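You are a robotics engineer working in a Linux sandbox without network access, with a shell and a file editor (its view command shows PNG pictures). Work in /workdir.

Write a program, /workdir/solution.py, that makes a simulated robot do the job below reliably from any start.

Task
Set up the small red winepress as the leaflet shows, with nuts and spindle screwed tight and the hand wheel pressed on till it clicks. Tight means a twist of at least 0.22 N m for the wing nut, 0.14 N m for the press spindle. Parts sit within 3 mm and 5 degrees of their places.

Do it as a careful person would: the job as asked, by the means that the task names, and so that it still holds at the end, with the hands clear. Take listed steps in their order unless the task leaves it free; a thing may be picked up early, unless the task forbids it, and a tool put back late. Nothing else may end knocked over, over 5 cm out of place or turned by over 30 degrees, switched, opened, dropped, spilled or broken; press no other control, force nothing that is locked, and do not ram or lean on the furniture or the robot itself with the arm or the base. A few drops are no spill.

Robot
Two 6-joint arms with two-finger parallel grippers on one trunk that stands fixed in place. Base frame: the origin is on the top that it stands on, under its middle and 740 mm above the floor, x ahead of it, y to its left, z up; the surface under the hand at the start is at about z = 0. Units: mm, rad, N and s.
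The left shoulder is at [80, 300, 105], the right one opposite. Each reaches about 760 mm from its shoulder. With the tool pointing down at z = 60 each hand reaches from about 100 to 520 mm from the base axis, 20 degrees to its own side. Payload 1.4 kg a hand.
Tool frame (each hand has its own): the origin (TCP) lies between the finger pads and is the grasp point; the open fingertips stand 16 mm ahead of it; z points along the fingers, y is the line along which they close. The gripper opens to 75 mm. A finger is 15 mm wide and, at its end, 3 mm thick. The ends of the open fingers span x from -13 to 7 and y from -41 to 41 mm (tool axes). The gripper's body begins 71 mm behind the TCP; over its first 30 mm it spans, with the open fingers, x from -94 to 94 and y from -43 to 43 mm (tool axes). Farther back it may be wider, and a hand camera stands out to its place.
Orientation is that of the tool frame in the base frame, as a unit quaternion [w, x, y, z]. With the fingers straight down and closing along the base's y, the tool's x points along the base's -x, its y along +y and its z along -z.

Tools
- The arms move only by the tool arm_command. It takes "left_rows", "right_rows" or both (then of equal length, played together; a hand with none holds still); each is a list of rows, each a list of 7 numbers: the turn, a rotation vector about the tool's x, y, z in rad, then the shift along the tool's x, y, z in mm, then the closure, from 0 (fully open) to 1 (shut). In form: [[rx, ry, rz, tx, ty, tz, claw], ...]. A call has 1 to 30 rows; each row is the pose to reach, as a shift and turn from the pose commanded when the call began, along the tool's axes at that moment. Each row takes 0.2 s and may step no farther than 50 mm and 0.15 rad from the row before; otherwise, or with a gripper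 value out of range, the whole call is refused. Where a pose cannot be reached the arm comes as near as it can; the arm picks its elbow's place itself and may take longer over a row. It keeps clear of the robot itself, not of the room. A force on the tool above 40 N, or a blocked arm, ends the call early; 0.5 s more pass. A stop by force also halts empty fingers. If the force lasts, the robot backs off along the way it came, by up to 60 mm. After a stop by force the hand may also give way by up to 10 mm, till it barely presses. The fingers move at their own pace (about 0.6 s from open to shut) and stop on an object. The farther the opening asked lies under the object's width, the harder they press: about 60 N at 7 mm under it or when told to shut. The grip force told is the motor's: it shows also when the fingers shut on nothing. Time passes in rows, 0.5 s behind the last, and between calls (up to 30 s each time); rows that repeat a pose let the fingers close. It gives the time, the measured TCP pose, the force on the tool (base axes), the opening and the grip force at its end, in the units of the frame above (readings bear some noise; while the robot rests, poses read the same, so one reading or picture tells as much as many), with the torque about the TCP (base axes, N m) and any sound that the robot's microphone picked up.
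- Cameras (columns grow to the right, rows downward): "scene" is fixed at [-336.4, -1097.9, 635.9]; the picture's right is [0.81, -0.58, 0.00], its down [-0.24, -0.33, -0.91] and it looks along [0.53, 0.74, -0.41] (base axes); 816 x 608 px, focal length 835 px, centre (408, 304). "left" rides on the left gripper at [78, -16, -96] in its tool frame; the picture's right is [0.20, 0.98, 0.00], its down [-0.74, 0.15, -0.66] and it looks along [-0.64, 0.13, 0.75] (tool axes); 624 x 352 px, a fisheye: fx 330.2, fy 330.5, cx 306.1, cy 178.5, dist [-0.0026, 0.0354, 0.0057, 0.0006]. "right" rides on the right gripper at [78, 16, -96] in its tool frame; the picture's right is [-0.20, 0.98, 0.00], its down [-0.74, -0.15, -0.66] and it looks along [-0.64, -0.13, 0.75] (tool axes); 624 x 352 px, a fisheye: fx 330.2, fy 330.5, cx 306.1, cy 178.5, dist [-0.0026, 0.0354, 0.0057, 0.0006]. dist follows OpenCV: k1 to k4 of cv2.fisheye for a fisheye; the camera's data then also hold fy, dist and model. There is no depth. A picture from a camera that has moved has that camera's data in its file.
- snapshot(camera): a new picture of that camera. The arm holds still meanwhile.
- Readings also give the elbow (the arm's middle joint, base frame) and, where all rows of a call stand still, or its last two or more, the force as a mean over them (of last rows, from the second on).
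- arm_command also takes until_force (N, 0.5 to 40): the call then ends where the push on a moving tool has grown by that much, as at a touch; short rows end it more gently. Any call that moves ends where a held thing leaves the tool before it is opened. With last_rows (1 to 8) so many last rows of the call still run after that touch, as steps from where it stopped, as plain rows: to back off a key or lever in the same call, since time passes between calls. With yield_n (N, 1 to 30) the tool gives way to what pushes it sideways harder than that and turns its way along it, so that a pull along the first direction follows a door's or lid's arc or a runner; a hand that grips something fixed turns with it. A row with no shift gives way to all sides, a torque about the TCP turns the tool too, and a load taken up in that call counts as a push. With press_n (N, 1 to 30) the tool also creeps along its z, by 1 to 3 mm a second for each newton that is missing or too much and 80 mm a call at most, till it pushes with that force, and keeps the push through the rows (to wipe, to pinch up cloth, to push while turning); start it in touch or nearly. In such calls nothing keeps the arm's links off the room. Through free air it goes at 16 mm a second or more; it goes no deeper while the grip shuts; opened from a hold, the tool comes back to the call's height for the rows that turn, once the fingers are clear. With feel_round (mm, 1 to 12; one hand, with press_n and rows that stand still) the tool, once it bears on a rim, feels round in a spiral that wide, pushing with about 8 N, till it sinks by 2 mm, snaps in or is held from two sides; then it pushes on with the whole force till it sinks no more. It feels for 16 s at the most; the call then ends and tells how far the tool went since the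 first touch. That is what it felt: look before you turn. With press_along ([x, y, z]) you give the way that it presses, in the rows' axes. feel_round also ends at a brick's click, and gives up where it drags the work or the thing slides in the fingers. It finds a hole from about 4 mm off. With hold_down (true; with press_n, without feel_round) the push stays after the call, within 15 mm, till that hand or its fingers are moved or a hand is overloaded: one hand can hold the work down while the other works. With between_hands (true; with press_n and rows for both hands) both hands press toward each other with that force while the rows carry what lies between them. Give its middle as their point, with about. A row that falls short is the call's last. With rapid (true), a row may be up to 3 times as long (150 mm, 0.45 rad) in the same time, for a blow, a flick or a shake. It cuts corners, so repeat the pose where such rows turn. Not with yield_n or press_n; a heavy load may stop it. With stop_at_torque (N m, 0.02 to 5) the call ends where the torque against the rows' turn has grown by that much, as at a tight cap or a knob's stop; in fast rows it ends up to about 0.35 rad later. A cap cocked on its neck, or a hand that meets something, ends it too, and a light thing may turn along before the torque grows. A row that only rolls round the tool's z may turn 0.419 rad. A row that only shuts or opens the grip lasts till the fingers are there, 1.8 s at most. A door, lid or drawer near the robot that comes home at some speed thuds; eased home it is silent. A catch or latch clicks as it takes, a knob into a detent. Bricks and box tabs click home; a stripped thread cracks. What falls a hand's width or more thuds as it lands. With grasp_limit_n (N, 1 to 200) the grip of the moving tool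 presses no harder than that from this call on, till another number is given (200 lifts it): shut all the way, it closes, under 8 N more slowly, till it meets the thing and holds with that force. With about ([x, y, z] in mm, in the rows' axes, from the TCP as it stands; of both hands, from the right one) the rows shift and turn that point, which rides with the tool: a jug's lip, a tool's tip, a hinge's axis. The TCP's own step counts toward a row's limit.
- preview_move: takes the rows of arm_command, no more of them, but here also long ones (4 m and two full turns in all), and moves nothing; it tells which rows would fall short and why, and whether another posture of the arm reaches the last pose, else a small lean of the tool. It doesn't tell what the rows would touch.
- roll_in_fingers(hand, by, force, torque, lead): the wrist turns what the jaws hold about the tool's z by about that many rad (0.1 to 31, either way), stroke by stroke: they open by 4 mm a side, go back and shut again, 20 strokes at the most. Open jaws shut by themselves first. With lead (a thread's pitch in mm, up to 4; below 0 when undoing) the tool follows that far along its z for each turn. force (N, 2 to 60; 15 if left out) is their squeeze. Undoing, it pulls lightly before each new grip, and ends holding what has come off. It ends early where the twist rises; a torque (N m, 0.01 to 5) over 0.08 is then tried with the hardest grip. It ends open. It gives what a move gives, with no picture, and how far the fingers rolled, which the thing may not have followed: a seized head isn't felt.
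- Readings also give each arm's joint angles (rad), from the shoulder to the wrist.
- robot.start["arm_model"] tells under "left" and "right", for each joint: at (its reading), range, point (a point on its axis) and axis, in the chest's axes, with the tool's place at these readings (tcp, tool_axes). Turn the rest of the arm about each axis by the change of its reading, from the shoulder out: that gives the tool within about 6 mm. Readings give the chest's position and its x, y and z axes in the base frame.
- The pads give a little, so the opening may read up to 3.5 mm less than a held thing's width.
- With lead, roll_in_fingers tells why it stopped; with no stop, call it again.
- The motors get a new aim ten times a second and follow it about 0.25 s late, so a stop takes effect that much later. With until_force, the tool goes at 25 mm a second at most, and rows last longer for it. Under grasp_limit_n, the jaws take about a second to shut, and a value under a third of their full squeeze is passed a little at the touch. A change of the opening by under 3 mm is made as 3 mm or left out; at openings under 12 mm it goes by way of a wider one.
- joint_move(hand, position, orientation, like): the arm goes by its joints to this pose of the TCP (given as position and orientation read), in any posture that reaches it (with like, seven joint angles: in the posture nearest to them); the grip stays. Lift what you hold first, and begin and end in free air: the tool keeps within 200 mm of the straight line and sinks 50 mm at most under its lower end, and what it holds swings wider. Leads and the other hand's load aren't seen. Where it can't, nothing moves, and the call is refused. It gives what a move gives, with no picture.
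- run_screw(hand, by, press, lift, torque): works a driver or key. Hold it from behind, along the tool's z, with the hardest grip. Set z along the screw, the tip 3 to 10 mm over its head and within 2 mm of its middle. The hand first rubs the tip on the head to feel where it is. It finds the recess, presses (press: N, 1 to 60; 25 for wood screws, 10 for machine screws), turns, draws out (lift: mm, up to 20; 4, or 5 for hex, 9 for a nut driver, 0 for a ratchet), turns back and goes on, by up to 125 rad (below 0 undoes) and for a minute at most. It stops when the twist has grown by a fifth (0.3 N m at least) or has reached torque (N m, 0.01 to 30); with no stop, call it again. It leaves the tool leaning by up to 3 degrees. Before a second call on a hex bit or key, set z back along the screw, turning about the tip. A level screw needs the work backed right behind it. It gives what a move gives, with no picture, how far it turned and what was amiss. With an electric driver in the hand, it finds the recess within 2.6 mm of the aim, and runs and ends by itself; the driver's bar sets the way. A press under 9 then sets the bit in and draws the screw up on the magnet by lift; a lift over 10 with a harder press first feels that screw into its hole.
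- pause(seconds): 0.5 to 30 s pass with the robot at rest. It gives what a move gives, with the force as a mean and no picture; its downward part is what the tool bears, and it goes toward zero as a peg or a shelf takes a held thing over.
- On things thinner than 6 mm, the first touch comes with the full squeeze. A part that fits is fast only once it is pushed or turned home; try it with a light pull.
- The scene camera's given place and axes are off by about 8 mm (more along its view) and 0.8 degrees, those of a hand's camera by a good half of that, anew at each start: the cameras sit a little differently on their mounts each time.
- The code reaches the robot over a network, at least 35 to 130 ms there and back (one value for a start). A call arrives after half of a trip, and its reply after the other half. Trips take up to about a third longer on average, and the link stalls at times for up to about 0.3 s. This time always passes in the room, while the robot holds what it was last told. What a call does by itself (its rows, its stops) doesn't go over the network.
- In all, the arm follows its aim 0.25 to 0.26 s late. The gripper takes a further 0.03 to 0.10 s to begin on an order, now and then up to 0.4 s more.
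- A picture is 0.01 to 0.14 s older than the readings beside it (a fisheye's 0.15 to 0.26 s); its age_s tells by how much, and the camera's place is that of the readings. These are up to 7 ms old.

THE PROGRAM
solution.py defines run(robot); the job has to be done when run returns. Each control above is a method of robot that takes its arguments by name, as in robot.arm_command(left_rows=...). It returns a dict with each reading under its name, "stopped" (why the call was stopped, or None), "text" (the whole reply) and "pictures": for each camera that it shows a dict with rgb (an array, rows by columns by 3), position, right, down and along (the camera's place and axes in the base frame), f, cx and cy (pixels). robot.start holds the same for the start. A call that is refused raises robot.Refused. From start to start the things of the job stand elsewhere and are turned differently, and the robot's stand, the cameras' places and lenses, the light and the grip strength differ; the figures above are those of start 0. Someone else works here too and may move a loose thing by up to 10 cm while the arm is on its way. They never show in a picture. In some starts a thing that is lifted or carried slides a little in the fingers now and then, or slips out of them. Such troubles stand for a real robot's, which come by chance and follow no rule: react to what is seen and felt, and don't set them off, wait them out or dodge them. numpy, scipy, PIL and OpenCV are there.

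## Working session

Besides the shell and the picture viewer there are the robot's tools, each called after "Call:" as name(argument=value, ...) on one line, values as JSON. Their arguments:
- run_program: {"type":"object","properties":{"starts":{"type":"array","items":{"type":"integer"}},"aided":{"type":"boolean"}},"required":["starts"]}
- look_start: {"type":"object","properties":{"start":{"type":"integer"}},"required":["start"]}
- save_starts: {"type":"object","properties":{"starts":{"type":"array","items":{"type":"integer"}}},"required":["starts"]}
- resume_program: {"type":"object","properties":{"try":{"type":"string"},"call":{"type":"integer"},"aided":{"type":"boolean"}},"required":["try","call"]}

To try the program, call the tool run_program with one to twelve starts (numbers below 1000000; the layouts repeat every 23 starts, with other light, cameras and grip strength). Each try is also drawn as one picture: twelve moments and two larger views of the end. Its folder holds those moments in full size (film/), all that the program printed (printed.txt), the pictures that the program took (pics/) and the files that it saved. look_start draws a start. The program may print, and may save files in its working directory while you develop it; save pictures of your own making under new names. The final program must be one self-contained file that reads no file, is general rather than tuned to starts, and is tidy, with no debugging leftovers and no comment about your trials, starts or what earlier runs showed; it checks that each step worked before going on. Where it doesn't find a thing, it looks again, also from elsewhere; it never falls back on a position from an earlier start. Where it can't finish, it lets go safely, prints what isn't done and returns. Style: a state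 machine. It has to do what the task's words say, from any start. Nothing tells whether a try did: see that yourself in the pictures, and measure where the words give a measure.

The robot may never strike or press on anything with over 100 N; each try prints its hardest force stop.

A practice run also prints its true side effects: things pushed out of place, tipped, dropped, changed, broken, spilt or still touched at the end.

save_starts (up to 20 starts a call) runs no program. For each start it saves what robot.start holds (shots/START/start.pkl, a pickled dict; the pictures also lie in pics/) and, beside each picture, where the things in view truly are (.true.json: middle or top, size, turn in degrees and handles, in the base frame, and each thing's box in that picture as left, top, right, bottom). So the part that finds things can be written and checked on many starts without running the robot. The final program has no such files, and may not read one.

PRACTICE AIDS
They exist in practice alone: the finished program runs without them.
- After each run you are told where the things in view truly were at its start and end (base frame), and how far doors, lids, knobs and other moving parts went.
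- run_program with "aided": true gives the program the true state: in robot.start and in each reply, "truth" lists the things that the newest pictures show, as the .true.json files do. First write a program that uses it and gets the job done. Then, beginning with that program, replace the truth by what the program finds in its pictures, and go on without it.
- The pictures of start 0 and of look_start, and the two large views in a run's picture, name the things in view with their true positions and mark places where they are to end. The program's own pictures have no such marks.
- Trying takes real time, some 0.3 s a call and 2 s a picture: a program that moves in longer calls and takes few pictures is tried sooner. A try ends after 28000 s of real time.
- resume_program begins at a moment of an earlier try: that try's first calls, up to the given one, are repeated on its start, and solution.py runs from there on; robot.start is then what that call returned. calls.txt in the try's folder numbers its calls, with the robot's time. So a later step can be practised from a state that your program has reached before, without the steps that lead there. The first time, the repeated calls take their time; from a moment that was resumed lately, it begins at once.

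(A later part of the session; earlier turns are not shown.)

```bash
cd /workdir && cat src/20_shapes.py src/30_belief.py; cat dev/rec.py dev/keep.py dev/dbg.py dev/ov.py dev/load.py
```

```text
# ---------------------------------------------------------------------------
# Shapes of the parts and of the gripper
# ---------------------------------------------------------------------------

def polygon(radius, z, corners, at=(0, 0)):
    """A level regular polygon. Up to eight corners, the radius is that of its flats."""
    a = (np.arange(corners) + 0.5) * 2 * np.pi / corners
    r = radius / np.cos(np.pi / corners) if corners <= 8 else radius
    return np.c_[at[0] + r * np.cos(a), at[1] + r * np.sin(a), np.full(corners, float(z))]


def rectangle(a, b, z, at=(0, 0)):
    return np.array([(a, b, z), (-a, b, z), (-a, -b, z), (a, -b, z)], float) + [*at, 0]


class Shape:
    """A rigid body: triangles that hide things, edges that show, solids to keep clear of."""

    def __init__(self):
        self.triangles = np.zeros((0, 3, 3))
        self.ends = np.zeros((0, 2, 3))
        self.normals = np.zeros((0, 2, 3))
        self.sharp = np.zeros(0, bool)
        self.solids = []

    def middle(self):
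        return (self.ends.min((0, 1)) + self.ends.max((0, 1))) / 2

    def radius(self):
        return norm(self.ends - self.middle).max()

    def skin(self):
        """Points spread evenly over the surface."""
        a, b, c = np.swapaxes(self.triangles, 0, 1)
        areas = np.cumsum(norm(np.cross(b - a, c - a)))
        faces = np.searchsorted(areas, (np.arange(150) + 0.5) / 150 * areas[-1])
        return np.einsum("pk,pkd->pd", np.random.default_rng(0).dirichlet([1, 1, 1], 150), self.triangles[faces])

    def add_edges(self, a, b, n1, n2, sharp):
        self.ends = np.r_[self.ends, np.stack([a, b], 1)]
        self.normals = np.r_[self.normals, np.stack([n1 + 0 * a, n2 + 0 * a], 1)]
        self.sharp = np.r_[self.sharp, sharp | np.zeros(len(a), bool)]

    def loft(self, rings, closed=False, T=np.eye(4), unseen=()):
        """Skins a stack of rings; the last joins the first if closed, else both get a lid."""
        rings = apply(T, np.array(rings, float))
        if closed:
            low, high = rings, np.roll(rings, -1, 0)
        else:
            first, last = (0 * ring + ring.mean(0) for ring in rings[[0, -1]])
            low, high = np.r_[[first], rings], np.r_[rings, [last]]
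        low_next, high_next = np.roll(low, -1, 1), np.roll(high, -1, 1)
        normals = unit(np.cross(high_next - low, high - low_next))
        faces = np.r_[np.stack([low, low_next, high_next], 2), np.stack([low, high_next, high], 2)]
        faces = faces.reshape(-1, 3, 3)
        areas = norm(np.cross(faces[:, 1] - faces[:, 0], faces[:, 2] - faces[:, 0]))
        self.triangles = np.r_[self.triangles, faces[areas > 1e-6]]
        for k, ring in enumerate(rings):
            n1, n2 = normals[[k - 1, k] if closed else [k, k + 1]]
            if k not in unseen:
                self.add_edges(ring, np.roll(ring, -1, 0), n1, n2, (n1 * n2).sum(1) < 0.85)
        for a, b, n1 in zip(low, high, normals):
            n2 = np.roll(n1, 1, 0)
            if np.ptp(n1, axis=0).max() > 0.05:
                self.add_edges(a, b, n1, n2, (n1 * n2).sum(1) < 0.85)
        return self

    def lathe(self, profile, corners=24, at=(0, 0), closed=False, unseen=()):
        self.loft([polygon(r, z, corners, at) for r, z in profile], closed, unseen=unseen)
        return self

    def box(self, a, b, z0, z1, at=(0, 0), T=np.eye(4)):
        self.loft([rectangle(a, b, z0, at), rectangle(a, b, z1, at)], T=T)
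        return self.brick(a, b, z0, z1, at, T)

    def mark(self, ring, T=np.eye(4)):
        """A line on a face that looks up, such as the rim of a hole."""
        ring = apply(T, ring)
        self.add_edges(ring, np.roll(ring, -1, 0), T[:3, 2], T[:3, 2], True)
        return self

    def brick(self, a, b, z0, z1, at=(0, 0), T=np.eye(4)):
        self.solids.append((inv(T @ shift(*at, (z0 + z1) / 2)), np.array([a, b, (z1 - z0) / 2]), None))
        return self

    def tube(self, r0, r1, z0, z1, at=(0, 0)):
        r0 = r0 or -r1
        half = np.array([r1 - r0, z1 - z0]) / 2
        self.solids.append((inv(shift(*at, (z0 + z1) / 2)), half, (r0 + r1) / 2))
        return self

    def distance(self, points):
        """Signed distance of points, in the shape's frame, from its solids."""
        nearest = np.inf
        for into, half, radius in self.solids:
            p = points @ into[:3, :3].T + into[:3, 3]
            if radius is not None:
                p = np.stack([np.hypot(p[..., 0], p[..., 1]) - radius, p[..., 2]], -1)
            out = np.abs(p) - half
            nearest = np.minimum(nearest, norm(np.maximum(out, 0)) + np.minimum(out.max(-1), 0))
        return nearest


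POST_Y, SHOULDER_Z, STUD_TOP = 90.0, 166.3, 192.0
TRAY_FLOOR, PLATE_TOP, BOARD_TOP, WEB_TOP = 56.0, 60.0, 6.0, 6.0
BEAKER_SPOT, SPOT_TOP = (-90.0, -90.0), 7.0
SLOT_RADIUS, RING_HEIGHT, STAVE_LENGTH = 47.4, 22.0, 90.0
HOOP_SKIRT, YOKE_HEIGHT, PLUNGER_HEIGHT, PARCEL_HEIGHT = 13.0, 14.0, 66.0, 36.0
SHANK_LENGTH, HEX_TOP, PEG_TOP = 48.3, 64.3, 78.0
LEAFLET_LEAN = turn(1, -60 * DEG)
RACK_PLACES = [shift(x, y, 6.0) for x in (-64.5, -21.5, 21.5, 64.5) for y in (-29.25, 29.25)]


def make_press():
    press = Shape().lathe([(78, 52), (78, 66), (74, 66), (74, TRAY_FLOOR)], 48)
    press.lathe([(37.4, TRAY_FLOOR), (37.4, PLATE_TOP)], 8)
    press.tube(0, 78, 0, TRAY_FLOOR).tube(74, 78, 52, 66).box(15, 103, 33, 48)
    for y in (-POST_Y, POST_Y):
        press.lathe([(7.4, 48), (7.4, SHOULDER_Z), (4, SHOULDER_Z), (4, STUD_TOP)], 20, (0, y))
        press.tube(0, 7.4, 48, SHOULDER_Z, (0, y)).tube(0, 4, SHOULDER_Z, STUD_TOP, (0, y))
    press.box(15, 8.6, 51, 63, (93, 0), turn(2, -135 * DEG))
    press.box(96.6, 115.6, 0, BOARD_TOP, (-27, -8))
    for radius in (28.5, 30.5):
        press.mark(polygon(radius, BOARD_TOP, 32, BEAKER_SPOT))
    return press


def make_ring():
    ring = Shape().lathe([(56.6, 0), (56.6, RING_HEIGHT), (38, RING_HEIGHT), (38, 0)], 8, closed=True)
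    for k in range(8):
        ring.mark(rectangle(6.3, 13.3, RING_HEIGHT, (SLOT_RADIUS, 0)), turn(2, k * np.pi / 4))
    return ring.tube(39, 59, 0, RING_HEIGHT)


def make_hoop():
    profile = [(57.9, 0), (57.9, 17), (42.9, 17), (42.9, HOOP_SKIRT), (54.5, HOOP_SKIRT), (54.5, 0)]
    return Shape().lathe(profile, 8, closed=True, unseen=(3, 4, 5)).tube(44, 60, 0, 17)


def make_yoke():
    yoke = Shape().box(104.7, 13.9, 0, YOKE_HEIGHT).mark(polygon(7.9, YOKE_HEIGHT, 16))
    for x in (-POST_Y, POST_Y):
        yoke.mark(polygon(4.9, YOKE_HEIGHT, 16, (x, 0)))
    return yoke


def make_nut():
    nut = Shape().lathe([(8.3, 0), (8.3, 11.2), (4.2, 11.2), (4.2, 0)], 20, closed=True)
    wing = np.array([(7.3, 2.7), (18.4, 8.3), (18.4, 21.9), (12.7, 21.9), (7.3, 11.5)])
    for angle in (0, np.pi):
        faces = [np.c_[wing, np.full(5, side)] for side in (-1.7, 1.7)]
        nut.loft(faces, T=turn(2, angle) @ turn(0, np.pi / 2))
    return nut.tube(0, 8.3, 0, 11.2).brick(18.4, 1.7, 7, 21.9)


def make_spindle():
    spindle = Shape().lathe([(6.6, 0), (6.6, SHANK_LENGTH)], 20).tube(0, 7, 0, PEG_TOP)
    spindle.lathe([(13, SHANK_LENGTH), (13, HEX_TOP)], 6).tube(0, 14, SHANK_LENGTH, HEX_TOP)
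    return spindle.lathe([(4, HEX_TOP), (4, PEG_TOP - 1)], 20)


def make_wheel():
    profile = [(28.7, 0), (28.7, 11), (23.5, 11), (23.5, WEB_TOP), (10.5, WEB_TOP), (10.5, 14), (5, 14), (5, 0)]
    return Shape().lathe(profile, 32, closed=True, unseen=(7,)).tube(0, 28.7, 0, 12)


def make_full_rack():
    rack = Shape().box(85.9, 54, 0, 25.7)
    for place in RACK_PLACES:
        rack.box(6, 13, 20, STAVE_LENGTH, T=place)
    return rack


FULL_RACK = make_full_rack()
SHAPES = {
    "press": make_press(),
    "ring": make_ring(),
    "hoop": make_hoop(),
    "yoke": make_yoke(),
    "nut": make_nut(),
    "spindle": make_spindle(),
    "wheel": make_wheel(),
    "stave": Shape().box(6, 13, 0, STAVE_LENGTH),
    "beaker": Shape().lathe([(24.8, 0), (27.2, 40), (24, 40), (22, 4)], 32, unseen=(3,)).tube(0, 26.5, 0, 40),
    "parcel": Shape().lathe([(27.2, 0), (29.1, 8), (29.1, 28.9), (25.2, PARCEL_HEIGHT)])
                     .tube(0, 29, 0, PARCEL_HEIGHT),
    "plunger": Shape().lathe([(36, 0), (36, 11.2), (13.7, 11.2), (13.7, PLUNGER_HEIGHT)], 32)
                      .tube(0, 36, 0, 11.2).tube(0, 13.7, 0, PLUNGER_HEIGHT),
    "block": Shape().box(26.8, 26.8, 0, 34).mark(polygon(8, 34, 16)),
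    "rack": Shape().box(85.9, 54, 0, 25.7),
    "leaflet": Shape().box(168, 211, -3, 0, (168, 0), LEAFLET_LEAN).brick(168, 211, -40, 0, (168, 0), LEAFLET_LEAN),
}

FINGER_SECTIONS = ((-71, -60, -8, 4.5, 25), (-60, -60, 7, 5, 25), (-51, -60, 6.5, 3.4, 24.4),
                   (-10.5, -25, 6.5, 0.8, 7.5), (16, -5, 6.5, 0, 3))


def make_finger(side, grown=0.0):
    """Sections along the tool's z give the finger's back, front, inner and outer faces."""
    rings = np.array([[(front + grown, outer + grown, z), (max(0.6 * back, back) if z < 16 else back, outer + grown, z),
                       (back - grown, inner - grown, z), (front + grown, inner - grown, z)]
                      for z, back, front, inner, outer in FINGER_SECTIONS], float) * [1, side, 1]
    rings[-1, :, 2] += grown
    return Shape().loft(rings[:, ::side], unseen=(0,))


FINGERS = {side: make_finger(side) for side in (1, -1)}
THICK_FINGERS = {side: make_finger(side, 1.5) for side in (1, -1)}
GRIPPER_BODY = Shape().box(45, 70, -100, -62, (-36, 0))


def gripper_triangles(opening):
    fingers = [THICK_FINGERS[side].triangles + [0, side * opening / 2, 0] for side in (1, -1)]
    return np.concatenate([GRIPPER_BODY.triangles, *fingers])


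def make_finger_balls():
    """Balls (x, y, z, radius) on the faces of the finger on the +y side, with the gripper shut."""
    sections = np.array(FINGER_SECTIONS)
    balls = []
    for z in (16, 10, 3, -4, -11, -20, -30, -40, -51, -61, -70):
        _, _, front, inner, outer = (np.interp(z, sections[:, 0], column) for column in sections.T)
        back = np.interp(z, (-68, -10.5, 16), (-94, -25, -5))
        for x in np.linspace(back, front, int((front - back) / 11) + 2):
            balls += [(x, y, z, max(0, -z) / 30) for y in (inner, outer)]
    return np.array(balls)


FINGER_BALLS = make_finger_balls()
HAND_BALLS = np.array([(x, y, -80, 17) for x in (-76, -44, -12) for y in (-30, 0, 30)]
                      + [(-44, 0, z, 38) for z in (-110, -140, -170)] + [(20, 0, -118, 14), (50, 0, -108, 14)])
CAMERA_BALL = np.array([82, -16, -101, 23])
LINK_BALLS = {1: np.array([(0, 0, z, 48) for z in (130, 200, 264)]),
              2: np.array([(-30, 0, 25, 48)] + [(-60, 0, z, 36) for z in (70, 115, 160, 205)]),
              3: np.array([(0, 0, 0, 48), (-30, 0, 40, 42), (-58, 0, 74, 42)])}
UPPER_ARM = Shape().tube(0, 46, 0, 280)
STAND = Shape().tube(0, 52, 0, 800)
for base_y in (-300, 300):
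    STAND.tube(0, 52, 0, 150, (60, base_y)).brick(38, 102, 0, 10, (50, base_y))
# ---------------------------------------------------------------------------
# What is known about the arms and the things: one Gaussian over a tree of frames
# ---------------------------------------------------------------------------

class Unknown:
    """A pose or a list of numbers that the belief estimates."""

    def __init__(self, value, at):
        self.value, self.at = value, at


class Belief:
    def __init__(self):
        self.unknowns = []
        self.cov = np.zeros((0, 0))

    def add(self, value, spread):
        size = len(self.cov)
        self.unknowns.append(Unknown(value, slice(size, size + len(spread))))
        self.cov = np.pad(self.cov, (0, len(spread)))
        self.reset(self.unknowns[-1], value, spread)
        return self.unknowns[-1]

    def drop_after(self, count):
        del self.unknowns[count:]
        size = self.unknowns[-1].at.stop
        self.cov = self.cov[:size, :size]

    def reset(self, unknown, value, spread):
        unknown.value = value
        self.cov[unknown.at] = self.cov[:, unknown.at] = 0
        self.loosen(unknown, spread)

    def loosen(self, unknown, spread):
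        """Adds doubt: standard deviations, or a matrix whose columns are independent errors."""
        root = np.diag(spread) if np.ndim(spread) == 1 else spread
        self.cov[unknown.at, unknown.at] += root @ root.T

    def fade(self, unknown, kept, spread):
        """Lets a list of numbers drift back toward zero with the given spread."""
        unknown.value = unknown.value * kept
        self.cov[unknown.at] *= kept
        self.cov[:, unknown.at] *= kept
        self.loosen(unknown, np.sqrt(1 - kept ** 2) * spread)

    def save(self):
        return [unknown.value for unknown in self.unknowns], self.cov.copy()

    def restore(self, saved):
        for unknown, value in zip(self.unknowns, saved[0]):
            unknown.value = value
        self.cov = saved[1].copy()

    def update(self, rounds):
        """Iterated Kalman update. Each round lists (Jacobian, information, gradient) terms."""
        before, size = self.save()[0], len(self.cov)
        change, cov = np.zeros(size), self.cov
        for terms in rounds:
            information, gradient = np.zeros((size, size)), np.zeros(size)
            for G, H, g in terms:
                used = np.flatnonzero(G.any(0))
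                information[np.ix_(used, used)] += G[:, used].T @ H @ G[:, used]
                gradient += g @ G
            cov = np.linalg.solve(np.eye(size) + self.cov @ information, self.cov)
            change = cov @ (gradient + information @ change)
            for unknown, value in zip(self.unknowns, before):
                step = change[unknown.at]
                unknown.value = value + step if value.ndim == 1 else value @ motion(step)
        self.cov = (cov + cov.T) / 2


class Frame:
    """A frame whose pose in its parent frame is estimated."""

    def __init__(self, belief, parent, local):
        self.belief, self.parent, self.local = belief, parent, local

    @property
    def pose(self):
        return self.parent.pose @ self.local.value if self.parent else self.local.value

    def jacobian(self):
        """How the frame moves in the world with each number of the belief."""
        G = self.parent.jacobian() if self.parent else np.zeros((6, len(self.belief.cov)))
        G[:, self.local.at] += adjoint(self.pose)
        return G

    def relative(self, other):
        """This frame as the other sees it, and the Jacobian of that in its own axes."""
        pose = self.pose
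        return inv(other.pose) @ pose, adjoint(inv(pose)) @ (self.jacobian() - other.jacobian())


class Tool(Frame):
    """The true tool frame: joint readings plus their offsets, flex under gravity and slack."""

    def __init__(self, base, side, errors, slack, q):
        super().__init__(base.belief, base, None)
        self.side, self.errors, self.slack, self.q = side, errors, slack, q

    def joint_error(self, q):
        offset, flex = self.errors.value.reshape(2, 6)
        return offset + flex * gravity_torque(q) + self.slack.value

    def frames(self, q):
        return self.parent.pose @ np.array(links(q + self.joint_error(q), self.side))

    def pose_at(self, q):
        return self.parent.pose @ forward(q + self.joint_error(q), self.side)

    def joints_for(self, pose):
        """The joint readings at which the tool truly has this pose."""
        true = inverse(inv(self.parent.pose) @ pose, self.side)
        return true - self.joint_error(true - self.joint_error(true))

    @property
    def pose(self):
        return self.pose_at(self.q)

    def jacobian(self):
        columns = jacobian(self.frames(self.q), np.zeros(3)).T
        G = self.parent.jacobian()
        G[:, self.errors.at] = np.c_[columns, columns * gravity_torque(self.q)]
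        G[:, self.slack.at] = columns
        return G


class Thing(Frame):
    """A part, lying on the table, seated on another part or held by a tool."""

    def __init__(self, belief, kind):
        super().__init__(belief, None, belief.add(np.eye(4), np.zeros(6)))
        self.kind, self.shape = kind, SHAPES[kind]
        self.known = self.seated = False
        self.missed_at = []

    @property
    def middle(self):
        return apply(self.pose, self.shape.middle)

    def errors(self, spread, frame):
        """Errors along and about a frame's axes (else the world's, through the middle) in the thing's own."""
        return adjoint(inv(self.pose) @ (shift(*self.middle) if frame is None else frame)) * spread

    def put(self, pose, spread, parent=None, frame=None):
        self.parent, self.known = parent, True
        self.local.value = inv(parent.pose) @ pose if parent else pose
        self.belief.reset(self.local, self.local.value, self.errors(spread, frame))

    def loosen(self, spread, frame=None):
        self.belief.loosen(self.local, self.errors(spread, frame))
import pickle, time, os, sys
np.set_printoptions(precision=2, suppress=True, linewidth=200)
class Recorder:
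    def __init__(s, robot):
        s.r = robot; s.start = robot.start; s.Refused = robot.Refused; s.n = 0; s.truths = []; globals()['REC'] = s; s.f = open('log.pkl', 'wb'); s.put('start', {}, robot.start); s.wait = 0
    def put(s, name, k, r):
        if isinstance(r, dict) and r.get('pictures'):
            r = {**r, 'pictures': {c: {**p, 'rgb': cv2.imencode('.png', p['rgb'], [cv2.IMWRITE_PNG_COMPRESSION, 1])[1]} for c, p in r['pictures'].items()}}
        pickle.dump((name, k, r), s.f); s.f.flush()
    def __getattr__(s, name):
        def call(**k):
            s.n += 1; t = time.time()
            try: r = getattr(s.r, name)(**k)
            except s.Refused as e:
                s.put(name, k, str(e)); print('REFUSED', name, e); raise
            s.wait += time.time() - t
            s.put(name, k, r)
            if r.get('truth'): s.truths = s.truths[-5:] + [r['truth']]
            if r.get('stopped'): print('STOPPED', s.n, name, r['stopped'])
            return r
        return call
import pickle, io
def _names():
    g = globals(); m = {id(v): ('g', k) for k, v in g.items() if isinstance(v, (type, Shape))}
    m.update({id(v): ('s', k) for k, v in SHAPES.items()})
    m.update({id(v): ('p', k) for k, v in g.get('PARTS', {}).items()}); return m
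def save(obj, path):
    m = _names()
    class P(pickle.Pickler):
        def persistent_id(s, o):
            if type(o).__name__ in ('Recorder', 'Replay', 'Fake') : return ('r', 0)
            return m.get(id(o))
    with open(path, 'wb') as f: P(f).dump(obj)
def restore(path, robot=None):
    class U(pickle.Unpickler):
        def persistent_load(s, p): return robot if p[0] == 'r' else {'g': globals(), 's': SHAPES, 'p': globals().get('PARTS')}[p[0]][p[1]]
    with open(path, 'rb') as f: return U(f).load()
# dev helpers: overlays of every examined picture, checkpoints
def _crop(im, cx, cy, w, h, z, lab='', gain=1.0):
    M = np.float32([[z, 0, -(cx - w / 2) * z + (z - 1) / 2], [0, z, -(cy - h / 2) * z + (z - 1) / 2]])
    o = cv2.warpAffine(im, M, (int(w * z), int(h * z)), flags=cv2.INTER_CUBIC)
    return np.ascontiguousarray((255 * (o / 255.) ** (1 / gain)).astype(np.uint8)[..., ::-1])
LOGF = None
def log(*a):
    global LOGF
    LOGF = LOGF or open('dev.txt', 'w')
    print(f'[{REC.n}]', *a, file=LOGF, flush=True)
def fmt(T):
    v = six_vector(T) if np.ndim(T) == 2 else T
    return '(' + ' '.join(f'{x:.1f}' for x in v[:3]) + ' | ' + ' '.join(f'{x/DEG:.1f}' for x in v[3:]) + ')'
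_snap = Arm.snapshot
def _snapshot(s, eye=None):
    global LAST
    LAST = _snap(s, eye); return LAST
Arm.snapshot = _snapshot
def overlay(sc, pic, name):
    im = _crop(pic.rgb, 312, 176, 624, 352, 2, gain=1.25)
    for sg in sc.sightings([pic], sc.parts(), 2):
        if sg.edges.count:
            for u, v in (sg.edges.uv + .5) * 2 - .5: cv2.rectangle(im, (int(u), int(v)), (int(u) + 1, int(v) + 1), (0, 255, 0), -1)
    cv2.putText(im, f'{REC.n} {name}', (330, 60), 0, .8, (0, 255, 255), 2); os.makedirs('ov', exist_ok=True)
    cv2.imwrite(f'ov/{REC.n:04d}.jpg', im, [cv2.IMWRITE_JPEG_QUALITY, 90])
_exam = Scene.examine
def _examine(s, arm, thing, *a, **k):
    l0, t0 = thing.local.value, arm.pose; r = _exam(s, arm, thing, *a, **k)
    log(f' examine {thing.kind} sup {r:.2f} moved', fmt(inv(l0) @ thing.local.value), 'tool', fmt(inv(t0) @ arm.pose)); overlay(s, LAST, thing.kind); return r
Scene.examine = _examine
def truth(kind, near):
    for r in reversed(REC.truths):
        L = [t for t in r if kind in t['name'].split()[-1]]
        if L:
            t = min(L, key=lambda t: norm(np.array(t['centre']) - near)); return t['centre'], t['yaw'], t['tilt']
START = int(os.getcwd().split('start')[-1].split('_')[0])
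import sys,glob,cv2,numpy as np
# ov.py run cols scale [x0,y0,w,h] names...
run,cols,scale,*names=sys.argv[1:];box=None
if names and ',' in names[0]: box=list(map(int,names.pop(0).split(',')))
fs=[f'/workdir/runs/{run}/ov/{int(n):04d}.jpg' if '/' not in n else f'/workdir/runs/{n.split("/")[0]}/ov/{int(n.split("/")[1]):04d}.jpg' for n in names] or sorted(glob.glob(f'/workdir/runs/{run}/ov/*.jpg'))
ims=[]
for f in fs:
    im=cv2.imread(f)
    if box: im=im[box[1]:box[1]+box[3],box[0]:box[0]+box[2]].copy();cv2.putText(im,f[-8:-4],(5,22),0,.7,(0,255,255),2)
    ims.append(cv2.resize(im,None,fx=float(scale),fy=float(scale),interpolation=cv2.INTER_AREA))
cols=int(cols);ims+=[ims[0]*0]*(-len(ims)%cols)
cv2.imwrite('/workdir/v/a.png',np.vstack([np.hstack(ims[i:i+cols]) for i in range(0,len(ims),cols)]))
import glob, pickle, sys, time
for _f in sorted(glob.glob('/workdir/src/*.py')): exec(compile(open(_f).read(), _f, 'exec'))
np.set_printoptions(precision=2, suppress=True, linewidth=200)
def readlog(run):
    run = '/workdir/runs/' + run
    with open(run + '/log.pkl', 'rb') as f:
        while True:
            try: n, k, r = pickle.load(f)
            except Exception: return
            if isinstance(r, dict):
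                for p in (r.get('pictures') or {}).values(): p['rgb'] = cv2.imdecode(p['rgb'], 1)
            yield n, k, r
def crop(im, cx, cy, w, h, z, lab='', gain=1.0):
    M = np.float32([[z, 0, -(cx - w / 2) * z + (z - 1) / 2], [0, z, -(cy - h / 2) * z + (z - 1) / 2]])
    o = cv2.warpAffine(im, M, (int(w * z), int(h * z)), flags=cv2.INTER_CUBIC)
    if gain != 1: o = (255 * (o / 255.) ** (1 / gain)).astype(np.uint8)
    o = np.ascontiguousarray(o[..., ::-1]); cv2.putText(o, str(lab), (3, 16), 0, .55, (0, 255, 255), 2); return o
def grid(ims, cols, out='/workdir/v/a.png', scale=1):
    h = max(i.shape[0] for i in ims); w = max(i.shape[1] for i in ims); rows = -(-len(ims) // cols); S = np.zeros((rows * h, cols * w, 3), np.uint8)
    for k, i in enumerate(ims): r, c = divmod(k, cols); S[r * h:r * h + i.shape[0], c * w:c * w + i.shape[1]] = i
    cv2.imwrite(out, S if scale == 1 else cv2.resize(S, None, fx=scale, fy=scale, interpolation=cv2.INTER_AREA))
class Replay:
    class Refused(Exception): pass
    class End(BaseException): pass
    def __init__(s, run, stop=1e9):
        s.it = readlog(run); s.start = next(s.it)[2]; s.truth = {}; s.n = 0; s.stop = stop; s.note(s.start)
    def note(s, r):
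        for t in r.get('truth') or []: s.truth[(t['name'].split()[-1], *t['centre'][:2])] = t
    def __getattr__(s, name):
        if name.startswith('__'): raise AttributeError(name)
        def call(**k):
            s.n += 1
            n, k0, r = next(s.it, (None,) * 3)
            if n != name or s.n > s.stop: raise s.End(f'call {s.n}: {name} vs {n}')
            if isinstance(r, str): raise s.Refused(r)
            s.note(r); return r
        return call
def draw(pic, items, z=2, gain=1.2, box=None, lab=''):
    x0, y0, w, h = box or (0, 0, *pic.size); im = crop(pic.rgb, x0 + w / 2, y0 + h / 2, w, h, z, lab, gain)
    for i, (sh, T) in enumerate(items):
        P, _ = outline(sh, T, 5 / z / 330); P = apply(T, P); P = P[pic.inside(pic.project(P))]
        for j, (o, U) in enumerate(items):
            if j != i: P = P[~hidden(P, apply(U, o.triangles))]
        for u, v in (pic.project(P) - [x0, y0] + .5) * z - .5: cv2.rectangle(im, (int(u), int(v)), (int(u) + 1, int(v) + (z > 2)), (0, 255, 0), -1)
    return im
def items(sc, pic):
    into = inv(pic.eye.pose); M = inv(pic.eye.local.value)
    return [(t.shape, into @ t.pose) for t in sc.things if t.known] + [(FINGERS[s], M @ shift(y=s * pic.opening / 2)) for s in (1, -1)]
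exec(open('/workdir/dev/keep.py').read())
```

```bash
cd /workdir && cat src/40_vision.py src/50_search.py
```

```text
# ---------------------------------------------------------------------------
# Pictures: projection, edges and features
# ---------------------------------------------------------------------------

NUDGE = np.array([0.05] * 3 + [2e-4] * 3)
NUDGES = motion(np.diag(NUDGE))
OPPONENT_COLOURS = np.float32([[0.33, 0.8, 0.3], [0.33, -0.8, 0.3], [0.33, 0, -0.6]])


def hidden(points, triangles, slack=1.0):
    """Which points lie behind a triangle, as seen from the origin."""
    if not len(triangles) or not len(points):
        return np.zeros(len(points), bool)
    sides = np.cross(triangles, np.roll(triangles, -1, 1))
    volume = (sides[:, 0] * triangles[:, 2]).sum(1)
    sides, volume = np.float32(sides[volume < 0]), np.float32(volume[volume < 0])
    rays = np.float32(points * (1 - slack / norm(points))[:, None])
    a, b, c = (rays @ sides[:, k].T for k in range(3))
    return ((np.maximum(np.maximum(a, b), c) <= 0) & (a + b + c < volume)).any(1)


def sample(image, uv, how=cv2.INTER_LINEAR):
    return cv2.remap(image, np.float32(uv), None, how, borderMode=cv2.BORDER_REPLICATE)


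def colour_gradients(rgb):
    """The gradients of three opponent colours, and how large noise makes them."""
    colours = cv2.GaussianBlur(np.float32(rgb), (0, 0), 0.6) @ OPPONENT_COLOURS
    gx, gy = cv2.Sobel(colours, -1, 1, 0) / 8, cv2.Sobel(colours, -1, 0, 1) / 8
    return gx, gy, 0.7 + 0.012 * cv2.blur(colours[..., 0], (9, 9))


def edge_maps(gx, gy, noise):
    """For eight directions of the normal: how surely an edge runs through each pixel."""
    xx, xy, yy = (np.einsum("ijk,ijk->ij", a, b) / noise ** 2 for a, b in ((gx, gx), (gx, gy), (gy, gy)))
    maps = []
    for angle in np.arange(8) * np.pi / 8:
        c, s = float(np.cos(angle)), float(np.sin(angle))
        across = np.abs(c * c * xx + 2 * c * s * xy + s * s * yy)
        edge = np.maximum(0, np.sqrt(across) - 2 * np.sqrt(np.abs(xx + yy - across))) ** 2
        maps.append(edge / (edge + 6))
    return maps


def tints(rgb):
    """Redness, yellowness and brightness, on a log scale."""
    return np.log(np.float32(rgb) + 20) @ np.float32([[1, 0, 0], [-1, 1, 1], [0, -1, 0]])


def normal_index(tangent):
    return np.rint(heading(tangent) * 8 / np.pi + 4).astype(int) % 8


class Picture:
    """A picture of a hand's fisheye camera. `eye` is its frame, `wood` the table's tint in that camera."""

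    def __init__(self, data, eye, opening, wood):
        self.rgb, self.eye, self.opening, self.wood = data["rgb"], eye, opening, wood
        self.focal = np.array([data["f"], data["fy"]])
        self.centre = np.array([data["cx"], data["cy"]])
        self.lens = np.r_[np.asarray(data["dist"], float)[::-1], 1]
        self.size = np.array(self.rgb.shape[1::-1])
        self.gx, self.gy, self.noise = colour_gradients(self.rgb)
        self.place_gripper()

    def place_gripper(self):
        self.gripper = apply(inv(self.eye.local.value), gripper_triangles(self.opening))

    def project(self, points):
        r = np.hypot(points[..., 0], points[..., 1]) + 1e-9
        angle = np.arctan2(r, points[..., 2])
        scale = angle * np.polyval(self.lens, angle ** 2) / r
        return points[..., :2] * scale[..., None] * self.focal + self.centre

    def rays(self, uv):
        xy = (uv - self.centre) / self.focal
        angle = r = norm(xy)[..., None] + 1e-9
        for _ in range(8):
            angle = r / np.polyval(self.lens, angle ** 2)
        return np.concatenate([xy / r * np.sin(angle), np.cos(angle)], -1)

    def inside(self, uv, border=3):
        return ((uv > border) & (uv < self.size - 1 - border)).all(-1)

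    def shows(self, points, screens):
        """Which points, given in the camera's frame, are in the picture and behind none of the screens."""
        shown = self.inside(self.project(points))
        for triangles in screens:
            shown[shown] = ~hidden(points[shown], triangles)
        return shown

    def tints_at(self, points):
        return tints(sample(self.rgb, self.project(points)[None])[0]) if len(points) else np.zeros((0, 3))

    def against_wood(self, tint):
        """A tint less the wood's, free of the camera's colour cast and saturation."""
        return (tint - self.wood) / [self.wood[1] + self.wood[0], self.wood[1] + self.wood[0], 1]

    def open_pixels(self):
        """An image that is 0 where the gripper is in the way and 1 elsewhere."""
        mask = np.ones(self.rgb.shape[:2], np.float32)
        corners = self.gripper[(self.gripper[..., 2] > 1).all(1)]
        along = np.linspace(0, 1, 6)[:, None]
        rims = corners[:, :, None] * (1 - along) + np.roll(corners, -1, 1)[:, :, None] * along
        for rim in self.project(rims).reshape(len(corners), -1, 2):
            cv2.fillPoly(mask, [np.int32(np.rint(rim))], 0)
        return cv2.erode(mask, np.ones((7, 7)), borderValue=0)

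    def features(self):
        """Rays and descriptors of SIFT features off the gripper."""
        grey = cv2.createCLAHE(2.0, (6, 4)).apply(cv2.cvtColor(self.rgb, cv2.COLOR_RGB2GRAY))
        sift = cv2.SIFT_create(1500, contrastThreshold=0.015)
        points, descriptors = sift.detectAndCompute(grey, np.uint8(self.open_pixels()))
        if len(points) < 2:
            return np.zeros((0, 3)), np.zeros((0, 128))
        uv = np.array([point.pt for point in points]) - 0.25
        return self.rays(uv), np.sqrt(descriptors / descriptors.sum(1, keepdims=True))


def outline(shape, T, step):
    """Points and tangents on the edges that show from the origin, `step` radians apart."""
    facing = (shape.normals * (inv(T)[:3, 3] - shape.ends[:, :1])).sum(2) > 0
    ends = shape.ends[(facing[:, 0] != facing[:, 1]) | (shape.sharp & facing[:, 0])]
    seen = apply(T, ends)
    lengths = norm(unit(seen[:, 0]) - unit(seen[:, 1])) / step
    total = np.r_[0, np.cumsum(lengths)]
    at = np.arange(0.5, total[-1])
    edge = np.searchsorted(total, at) - 1
    tangents = ends[edge, 1] - ends[edge, 0]
    points = ends[edge, 0] + ((at - total[edge]) / lengths[edge])[:, None] * tangents
    shown = ~hidden(apply(T, points), apply(T, shape.triangles))
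    return points[shown], unit(tangents[shown])


class Edges:
    """The outline of a shape in a picture, with the picture's edges near each of its points."""

    def __init__(self, picture, shape, T, screens, reach):
        self.picture = picture
        points, tangents = outline(shape, T, 4 / picture.focal[0])
        seen = apply(T, points)
        shown = picture.shows(seen, screens)
        self.points, self.tangents = points[shown], tangents[shown]
        self.count = len(self.points)
        self.share = self.count / max(len(points), 1)
        if self.count:
            self.uv = picture.project(seen[shown])
            along = unit(picture.project(apply(T, self.points + 0.1 * self.tangents)) - self.uv)
            self.across = along[:, ::-1] * [1, -1]
            self.collect(along, reach)

    def collect(self, along, reach):
        """Keeps the four strongest edges on the normal of each point."""
        picture, steps = self.picture, span(reach, 0.5)
        lines = self.uv[:, None] + steps[:, None] * self.across[:, None]
        gx, gy = (sum(sample(g, lines + k * along[:, None], cv2.INTER_CUBIC) for k in (-1, 0, 1)) / 3
                  for g in (picture.gx, picture.gy))
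        slope, skew = (norm(gx * d[:, :1, None] + gy * d[:, 1:, None]) for d in (self.across, along))
        strength = np.maximum(0, slope - 1.5 * skew) / sample(picture.noise, lines)
        a, b, c = slope[:, :-2], slope[:, 1:-1], slope[:, 2:]
        strength = strength[:, 1:-1] * ((b >= a) & (b > c))
        places = steps[1:-1] + 0.25 * (a - c) / np.minimum(a - 2 * b + c, -1e-6)
        best = np.argsort(-strength, 1)[:, :4]
        strength = np.take_along_axis(strength, best, 1)
        self.found = np.take_along_axis(places, best, 1).clip(-reach, reach)
        self.trust = strength ** 2 / (strength ** 2 + 4) * np.sqrt(strength / (strength[:, :1] + 1e-6))

    def offsets(self, T):
        return ((self.picture.project(apply(T, self.points)) - self.uv) * self.across).sum(-1)

    def agreement(self, T, blur):
        """For each point, how well an edge of the picture lies on it."""
        misses = self.found - self.offsets(T)[..., None]
        return (self.trust * np.exp(-0.5 * (misses / blur) ** 2)).max(-1)

    def pull(self, T, blur):
        """Information and gradient for a small motion of the shape in its own axes."""
        offsets = self.offsets(T)
        misses = self.found - offsets[:, None]
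        shares = self.trust * np.exp(-0.5 * (misses / blur) ** 2)
        total = shares.sum(1)
        miss = (shares * misses).sum(1) / (total + 1e-9)
        J = (self.offsets(T @ NUDGES) - offsets) / NUDGE[:, None]
        weighted = J * total / (total + 0.15) / blur ** 2
        damping = np.eye(6) + weighted @ J.T @ self.common_error(T)
        return np.linalg.solve(damping, weighted @ J.T), np.linalg.solve(damping, weighted @ miss)

    def common_error(self, T):
        """The covariance of errors that all points share, which their number doesn't lessen."""
        middle = self.points.mean(0)
        sight = middle - inv(T)[:3, 3]
        sideways = 0.2 * norm(sight) / self.picture.focal[0]
        turning = sideways / (norm(self.points - middle).mean() + 1)
        cov = np.diag([sideways ** 2] * 3 + [turning ** 2] * 3)
        cov[:3, :3] += np.outer(sight, sight) * turning ** 2
        carry = adjoint(shift(*middle))
        return carry @ cov @ carry.T


class Overlap:
    """Features that two pictures share."""

    def __init__(self, first, second, features):
        self.eyes = first.eye, second.eye
        (rays_a, a), (rays_b, b) = features[first], features[second]
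        self.rays = np.zeros((2, 0, 3))
        if len(a) and len(b):
            likeness = a @ b.T
            match, top = likeness.argmax(1), np.partition(likeness, -2, 1)[:, -2:]
            mutual = likeness.argmax(0)[match] == np.arange(len(a))
            good = mutual & (1 - top[:, 1] < 0.6 * (1 - top[:, 0])) & (top[:, 1] > 0.85)
            self.rays = np.stack([rays_a[good], rays_b[match[good]]])

    def geometry(self, A, B):
        """Per feature: the pixels by which its rays miss each other, where they cross and how sharply."""
        a, b = (rays @ np.swapaxes(T[..., :3, :3], -1, -2) for rays, T in zip(self.rays, (A, B)))
        start = A[..., None, :3, 3]
        baseline = B[..., None, :3, 3] - start
        ta, tb, ab = np.cross(baseline, a), np.cross(baseline, b), np.cross(a, b)
        miss = 330 * (ta * b).sum(-1) / np.sqrt((ta * ta + tb * tb).sum(-1) + 1e-9)
        depth = (tb * ab).sum(-1) / ((ab * ab).sum(-1) + 1e-12)
        return miss, start + depth[..., None] * a, np.where(depth > 100, norm(ab), 0)

    def term(self, blur):
        A, B = (eye.pose for eye in self.eyes)
        miss, _, crossing = self.geometry(A, B)
        J = np.concatenate([(self.geometry(*moved)[0] - miss) / NUDGE[:, None]
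                            for moved in ((NUDGES @ A, B), (A, NUDGES @ B))])
        weighted = J * (crossing > 0) / (1 + (miss / blur) ** 2 / 2) ** 2 / blur ** 2
        return np.concatenate([eye.jacobian() for eye in self.eyes]), weighted @ J.T, -weighted @ miss

    def points(self):
        miss, points, crossing = self.geometry(*(eye.pose for eye in self.eyes))
        return points[(np.abs(miss) < 0.8) & (crossing > 0.2)]
# ---------------------------------------------------------------------------
# Finding the table and the things on it
# ---------------------------------------------------------------------------

AREA = np.array([[20.0, -760.0], [780.0, 860.0]])
CELL = 2.0
LYING = turn(0, np.pi / 2)

# The ways in which a thing can rest on the table, each with the turn after which it looks the same.
RESTS = {
    "press": [(np.eye(4), 2 * np.pi)],
    "ring": [(np.eye(4), np.pi / 4)],
    "hoop": [(np.eye(4), np.pi / 4)],
    "yoke": [(np.eye(4), np.pi)],
    "rack": [(np.eye(4), np.pi)],
    "block": [(np.eye(4), np.pi / 2)],
    "beaker": [(np.eye(4), 0)],
    "parcel": [(np.eye(4), 0)],
    "plunger": [(np.eye(4), 0)],
    "wheel": [(np.eye(4), 0)],
    "nut": [(shift(z=8.3) @ LYING @ shift(z=-11), 2 * np.pi), (np.eye(4), np.pi)],
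    "spindle": [(shift(z=11.5) @ turn(0, 83 * DEG) @ shift(z=-39), 2 * np.pi)],
    "stave": [(shift(z=6) @ turn(1, np.pi / 2) @ shift(z=-45), np.pi), (shift(z=13) @ LYING @ shift(z=-45), np.pi),
              (np.eye(4), np.pi)],
}


# Redness, yellowness and brightness against the table's wood, and how much they vary.
RED, BLACK, OAK = (0.8, -0.3, -0.5), (-0.29, -0.5, -0.72), (0.12, 0.2, -0.35)
TINTS = {
    "press": ((0.25, -0.05, -0.5), (0.3, 0.2, 0.4)), "hoop": (RED, (0.35, 0.25, 0.4)), "yoke": (RED, (0.35, 0.25, 0.4)),
    "ring": (BLACK, (0.15, 0.2, 0.3)), "wheel": (BLACK, (0.15, 0.2, 0.3)),
    "rack": (OAK, (0.12, 0.2, 0.3)), "stave": (OAK, (0.12, 0.2, 0.3)), "plunger": (OAK, (0.12, 0.2, 0.3)),
    "block": ((-0.03, 0, 0), (0.1, 0.15, 0.2)), "parcel": ((-0.06, -0.03, 0.02), (0.08, 0.12, 0.12)),
    "beaker": ((-0.14, -0.24, -0.2), (0.12, 0.15, 0.2)), "nut": ((-0.03, 0.4, -0.1), (0.12, 0.18, 0.3)),
    "spindle": ((-0.22, -0.42, -0.25), (0.1, 0.16, 0.3)),
}


def tint_misfit(kind, tint, channels=3):
    usual, spread = TINTS[kind]
    return (((tint - usual) / spread)[..., :channels] ** 2).sum(-1)


def level_grid(low, high, step):
    x, y = (np.arange(a, b, step) for a, b in zip(low, high))
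    return np.stack(np.broadcast_arrays(x[:, None], y[None], 0.0), -1)


def table_plane(pictures):
    """The frame of the nearly level plane on which the pictures' textures agree best."""
    tile, heights = 10, span(40, 2)
    grid = level_grid((60, -700), (710, 800), 5)
    total, squares = np.zeros((2, len(heights)) + grid.shape[:2], np.float32)
    for picture in pictures:
        grey = np.float32(picture.rgb).sum(2)
        fine = cv2.GaussianBlur(grey, (0, 0), 1.0) - cv2.GaussianBlur(grey, (0, 0), 2.5)
        fine *= picture.open_pixels() / np.sqrt(cv2.GaussianBlur(fine ** 2, (0, 0), 5) + 9)
        into = inv(picture.eye.pose)
        under, level, over = (picture.project(apply(into, grid + z * UP)) for z in (-40, 0, 40))
        for k, u in enumerate(heights / 40):
            texture = sample(fine, level + u * (over - under) / 2 + u * u * ((over + under) / 2 - level))
            total[k] += texture
            squares[k] += texture ** 2
    rows, columns = np.array(grid.shape[:2]) // tile
    match = (total ** 2 - squares).reshape(len(heights), rows, tile, columns, tile).mean((2, 4))
    match = np.arcsinh(match.reshape(len(heights), -1))
    middles = grid.reshape(rows, tile, columns, tile, 3).mean((1, 3)).reshape(-1, 3) - [350, 0, -1]
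    plane = np.zeros(3)
    for steps in ((0.005, 0.003, 2), (0.001, 0.0006, 0.4)):
        planes = plane + lattice(span(12, 1), span(12, 1), span(12, 1)) * steps
        index = (planes @ middles.T - heights[0]) / 2
        scores = sum(np.interp(at, np.arange(len(heights)), m) for at, m in zip(index.T, match.T))
        plane = planes[scores.argmax()]
    return motion([350, 0, plane[2], plane[1], -plane[0], 0]) @ shift(x=-350)


def find_leaflet(points):
    """The pose of the leaning sheet on which the most features lie."""
    points = points[(points[:, 2] > 15) & (points[:, 0] < AREA[1, 0] - 40)]
    best, pose = 40, None
    for yaw in span(15, 0.5) * DEG:
        sheet = apply(inv(turn(2, yaw) @ LEAFLET_LEAN), points)
        for level in sheet[:40 * (len(sheet) // 40):len(sheet) // 40 or 1, 2]:
            across = np.sort(sheet[np.abs(sheet[:, 2] - level) < 2.5, 1])
            ends = np.searchsorted(across, across + 410)
            first = (ends - np.arange(len(ends))).argmax()
            if ends[first] - first > best:
                best, middle = ends[first] - first, np.percentile(across[first:ends[first]], [0.5, 99.5]).mean()
                pose = turn(2, yaw) @ shift(level / LEAFLET_LEAN[0, 2], middle)
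    return pose


class Bench:
    """The bare wood. Past its rim other things may stand, the taller the farther out."""

    def __init__(self, top):
        wood = np.uint8((np.abs(top.paint[..., :2]) < [0.15, 0.2]).all(-1))
        _, labels, stats, _ = cv2.connectedComponentsWithStats(cv2.morphologyEx(wood, cv2.MORPH_OPEN, np.ones((9, 9))))
        hull = cv2.convexHull(np.float32(top.grid[labels == 1 + stats[1:, cv2.CC_STAT_AREA].argmax(), :2]))
        corners = cv2.approxPolyDP(hull, 6, True)[:, 0]
        self.inward = unit(np.roll(corners, -1, 0) - corners)[:, ::-1] * [-1, 1]
        self.rim = (self.inward * corners).sum(1)

    def inset(self, points):
        return (points[..., :2] @ self.inward.T - self.rim).min(-1)

    def height(self, points):
        return np.clip(-0.6 * (self.inset(points) + 15), 0, 130)


class TopView:
    """The pictures laid onto level planes, on which level edges keep their true shape."""

    MARGIN = 90

    def __init__(self, pictures, area):
        self.pictures, self.low = pictures, area[0]
        self.grid = level_grid(*area, CELL)
        self.masks = [picture.open_pixels() for picture in pictures]
        self.slices, self.paint = {}, self.tints(10)

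    def layers(self, z):
        """Per picture: the window of cells that it shows, their colours and their weights."""
        for picture, mask in zip(self.pictures, self.masks):
            eye = picture.eye.pose
            into = inv(eye)
            coarse = self.grid[::8, ::8] + z * UP
            quality = ((eye[2, 3] - z) / norm(coarse - eye[:3, 3])).clip(0, 1)
            cells = np.argwhere((sample(mask, picture.project(apply(into, coarse))) > 0) & (quality > 0.5))
            if not len(cells):
                continue
            window = tuple(slice(max(0, 8 * a - 8), 8 * b + 9) for a, b in zip(cells.min(0), cells.max(0)))
            points = self.grid[window] + z * UP
            uv = picture.project(apply(into, points))
            steep = ((eye[2, 3] - z) / norm(points - eye[:3, 3]) - 0.5).clip(0, 1)
            blur = max(0.3, 0.35 * CELL * picture.focal[0] / max(eye[2, 3] - z, 60))
            colours = sample(cv2.GaussianBlur(picture.rgb, (0, 0), blur), uv)
            yield picture, window, colours, np.float32(2 * steep * sample(mask, uv))

    def edges(self, z):
        if z not in self.slices:
            total = np.zeros((8,) + self.grid.shape[:2], np.float32)
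            weights = np.full(self.grid.shape[:2], 0.1, np.float32)
            for _, window, colours, weight in self.layers(z):
                gx, gy, noise = colour_gradients(colours)
                for k, edge in enumerate(edge_maps(gy, gx, noise)):
                    total[k][window] += weight * edge
                weights[window] += weight
            spread = [cv2.GaussianBlur(cv2.dilate(edge / weights, np.ones((2, 2))), (0, 0), 0.7) for edge in total]
            self.slices[z] = [np.pad(np.int8(100 * (edge - cv2.blur(edge, (15, 15)))), self.MARGIN)
                              for edge in spread]
        return self.slices[z]

    def tints(self, z):
        """Each cell's tint against the wood; far from any tint where no picture shows the cell."""
        total = np.zeros(self.grid.shape[:2] + (4,), np.float32) + [0.01, 0.01, 0.01, 1e-3]
        for picture, window, colours, weight in self.layers(z):
            total[window] += np.dstack([picture.against_wood(tints(colours)) * weight[..., None], weight])
        return np.float32(total[..., :3] / total[..., 3:])

    def candidates(self, kind, shape, rest, period, allowed, count):
        """The poses at which the shape's outline from above and its colour fit best."""
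        far = turn(0, np.pi) @ shift(z=-3000) @ rest
        points, tangents = outline(shape, far, 2 / 3000)
        chosen = np.linspace(0, len(points) - 1, min(len(points), 70)).astype(int)
        points, tangents = apply(rest, points[chosen]), tangents[chosen] @ rest[:3, :3].T
        levels = np.array([6, 11, 16, 22, 26, 33, 39, 48, 60, 66, 96, 167, 192])
        levels = levels[np.abs(points[:, 2:] - levels).argmin(1)]
        rows, columns = self.grid.shape[:2]
        skin = apply(rest, shape.skin[::8])
        paint = np.exp(-tint_misfit(kind, self.paint, 2) / 2) * 20 * len(points) / len(skin)
        paint = np.pad(np.int16(paint), self.MARGIN)
        best, best_yaw = np.zeros((rows, columns), np.int16), np.zeros((rows, columns), np.float32)
        for yaw in np.linspace(0, period, int(period * norm(points[:, :2]).mean() / 2.5) + 2)[:-1]:
            score = np.zeros((rows, columns), np.int16)
            cells = np.rint(apply(turn(2, yaw), points)[:, :2] / CELL).astype(int) + self.MARGIN
            for (i, j), k, z in zip(cells, normal_index(apply(turn(2, yaw), tangents)), levels):
                score += self.edges(z)[k][i:i + rows, j:j + columns]
            for i, j in np.rint(apply(turn(2, yaw), skin)[:, :2] / CELL).astype(int) + self.MARGIN:
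                score += paint[i:i + rows, j:j + columns]
            best_yaw[score > best] = yaw
            np.maximum(best, score, out=best)
        poses, best = [], best * allowed
        for _ in range(count):
            i, j = np.unravel_index(best.argmax(), best.shape)
            poses.append(shift(*self.grid[i, j] - [1, 1, 0]) @ turn(2, best_yaw[i, j]) @ rest)
            best[max(0, i - 6):i + 7, max(0, j - 6):j + 7] = 0
        return poses


class Guess:
    """A shape at a pose on the table, fitted to pictures and judged by them."""

    def __init__(self, kind, shape, pose, pictures, screens):
        self.kind, self.shape, self.pose = kind, shape, pose
        views = [(picture, inv(picture.eye.pose)) for picture in pictures]
        for reach, blur in ((6, 2.5), (4, 1.2), (3, 0.8)):
            found = [(Edges(picture, shape, into @ self.pose, screens[picture], reach), into) for picture, into in views]
            found = [(edges, into) for edges, into in found if edges.share > 0.4 and edges.count > 8]
            found = sorted(found, key=lambda pair: -pair[0].count)[:5]
            views = [(edges.picture, into) for edges, into in found]
            for _ in range(3 if found else 0):
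                self.slide(found, blur)
        self.support, self.tint = 0.0, np.zeros(3)
        if found:
            agreement = np.concatenate([edges.agreement(into @ self.pose, 0.8) for edges, into in found])
            self.support = agreement.sum() / (len(agreement) + 10)
            self.tint = np.median([self.tint_in(picture, into, screens[picture]) for picture, into in views], 0)

    @property
    def middle(self):
        return apply(self.pose, self.shape.middle)

    @property
    def merit(self):
        return self.support - 0.02 * tint_misfit(self.kind, self.tint)

    def slide(self, found, blur):
        frame = shift(*self.middle)
        ways = adjoint(inv(self.pose) @ frame)[:, [0, 1, 5]]
        H, g = map(sum, zip(*(edges.pull(into @ self.pose, blur) for edges, into in found)))
        step = np.linalg.solve(ways.T @ H @ ways + np.diag([0.05, 0.05, 30]), ways.T @ g)
        self.pose = frame @ shift(*step[:2]) @ turn(2, step[2]) @ inv(frame) @ self.pose

    def tint_in(self, picture, into, screens):
        T = into @ self.pose
        skin, ground = apply(T, self.shape.skin), apply(into, polygon(self.shape.radius + 8, 0, 40, self.middle[:2]))
        own, around = (picture.tints_at(points[picture.shows(points, [apply(T, self.shape.triangles), *screens])])
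                       for points in (skin, ground))
        if not len(own) or not len(around):
            return np.zeros(3)
        return np.r_[picture.against_wood(np.median(own, 0))[:2], np.median(own[:, 2]) - np.median(around[:, 2])]
```

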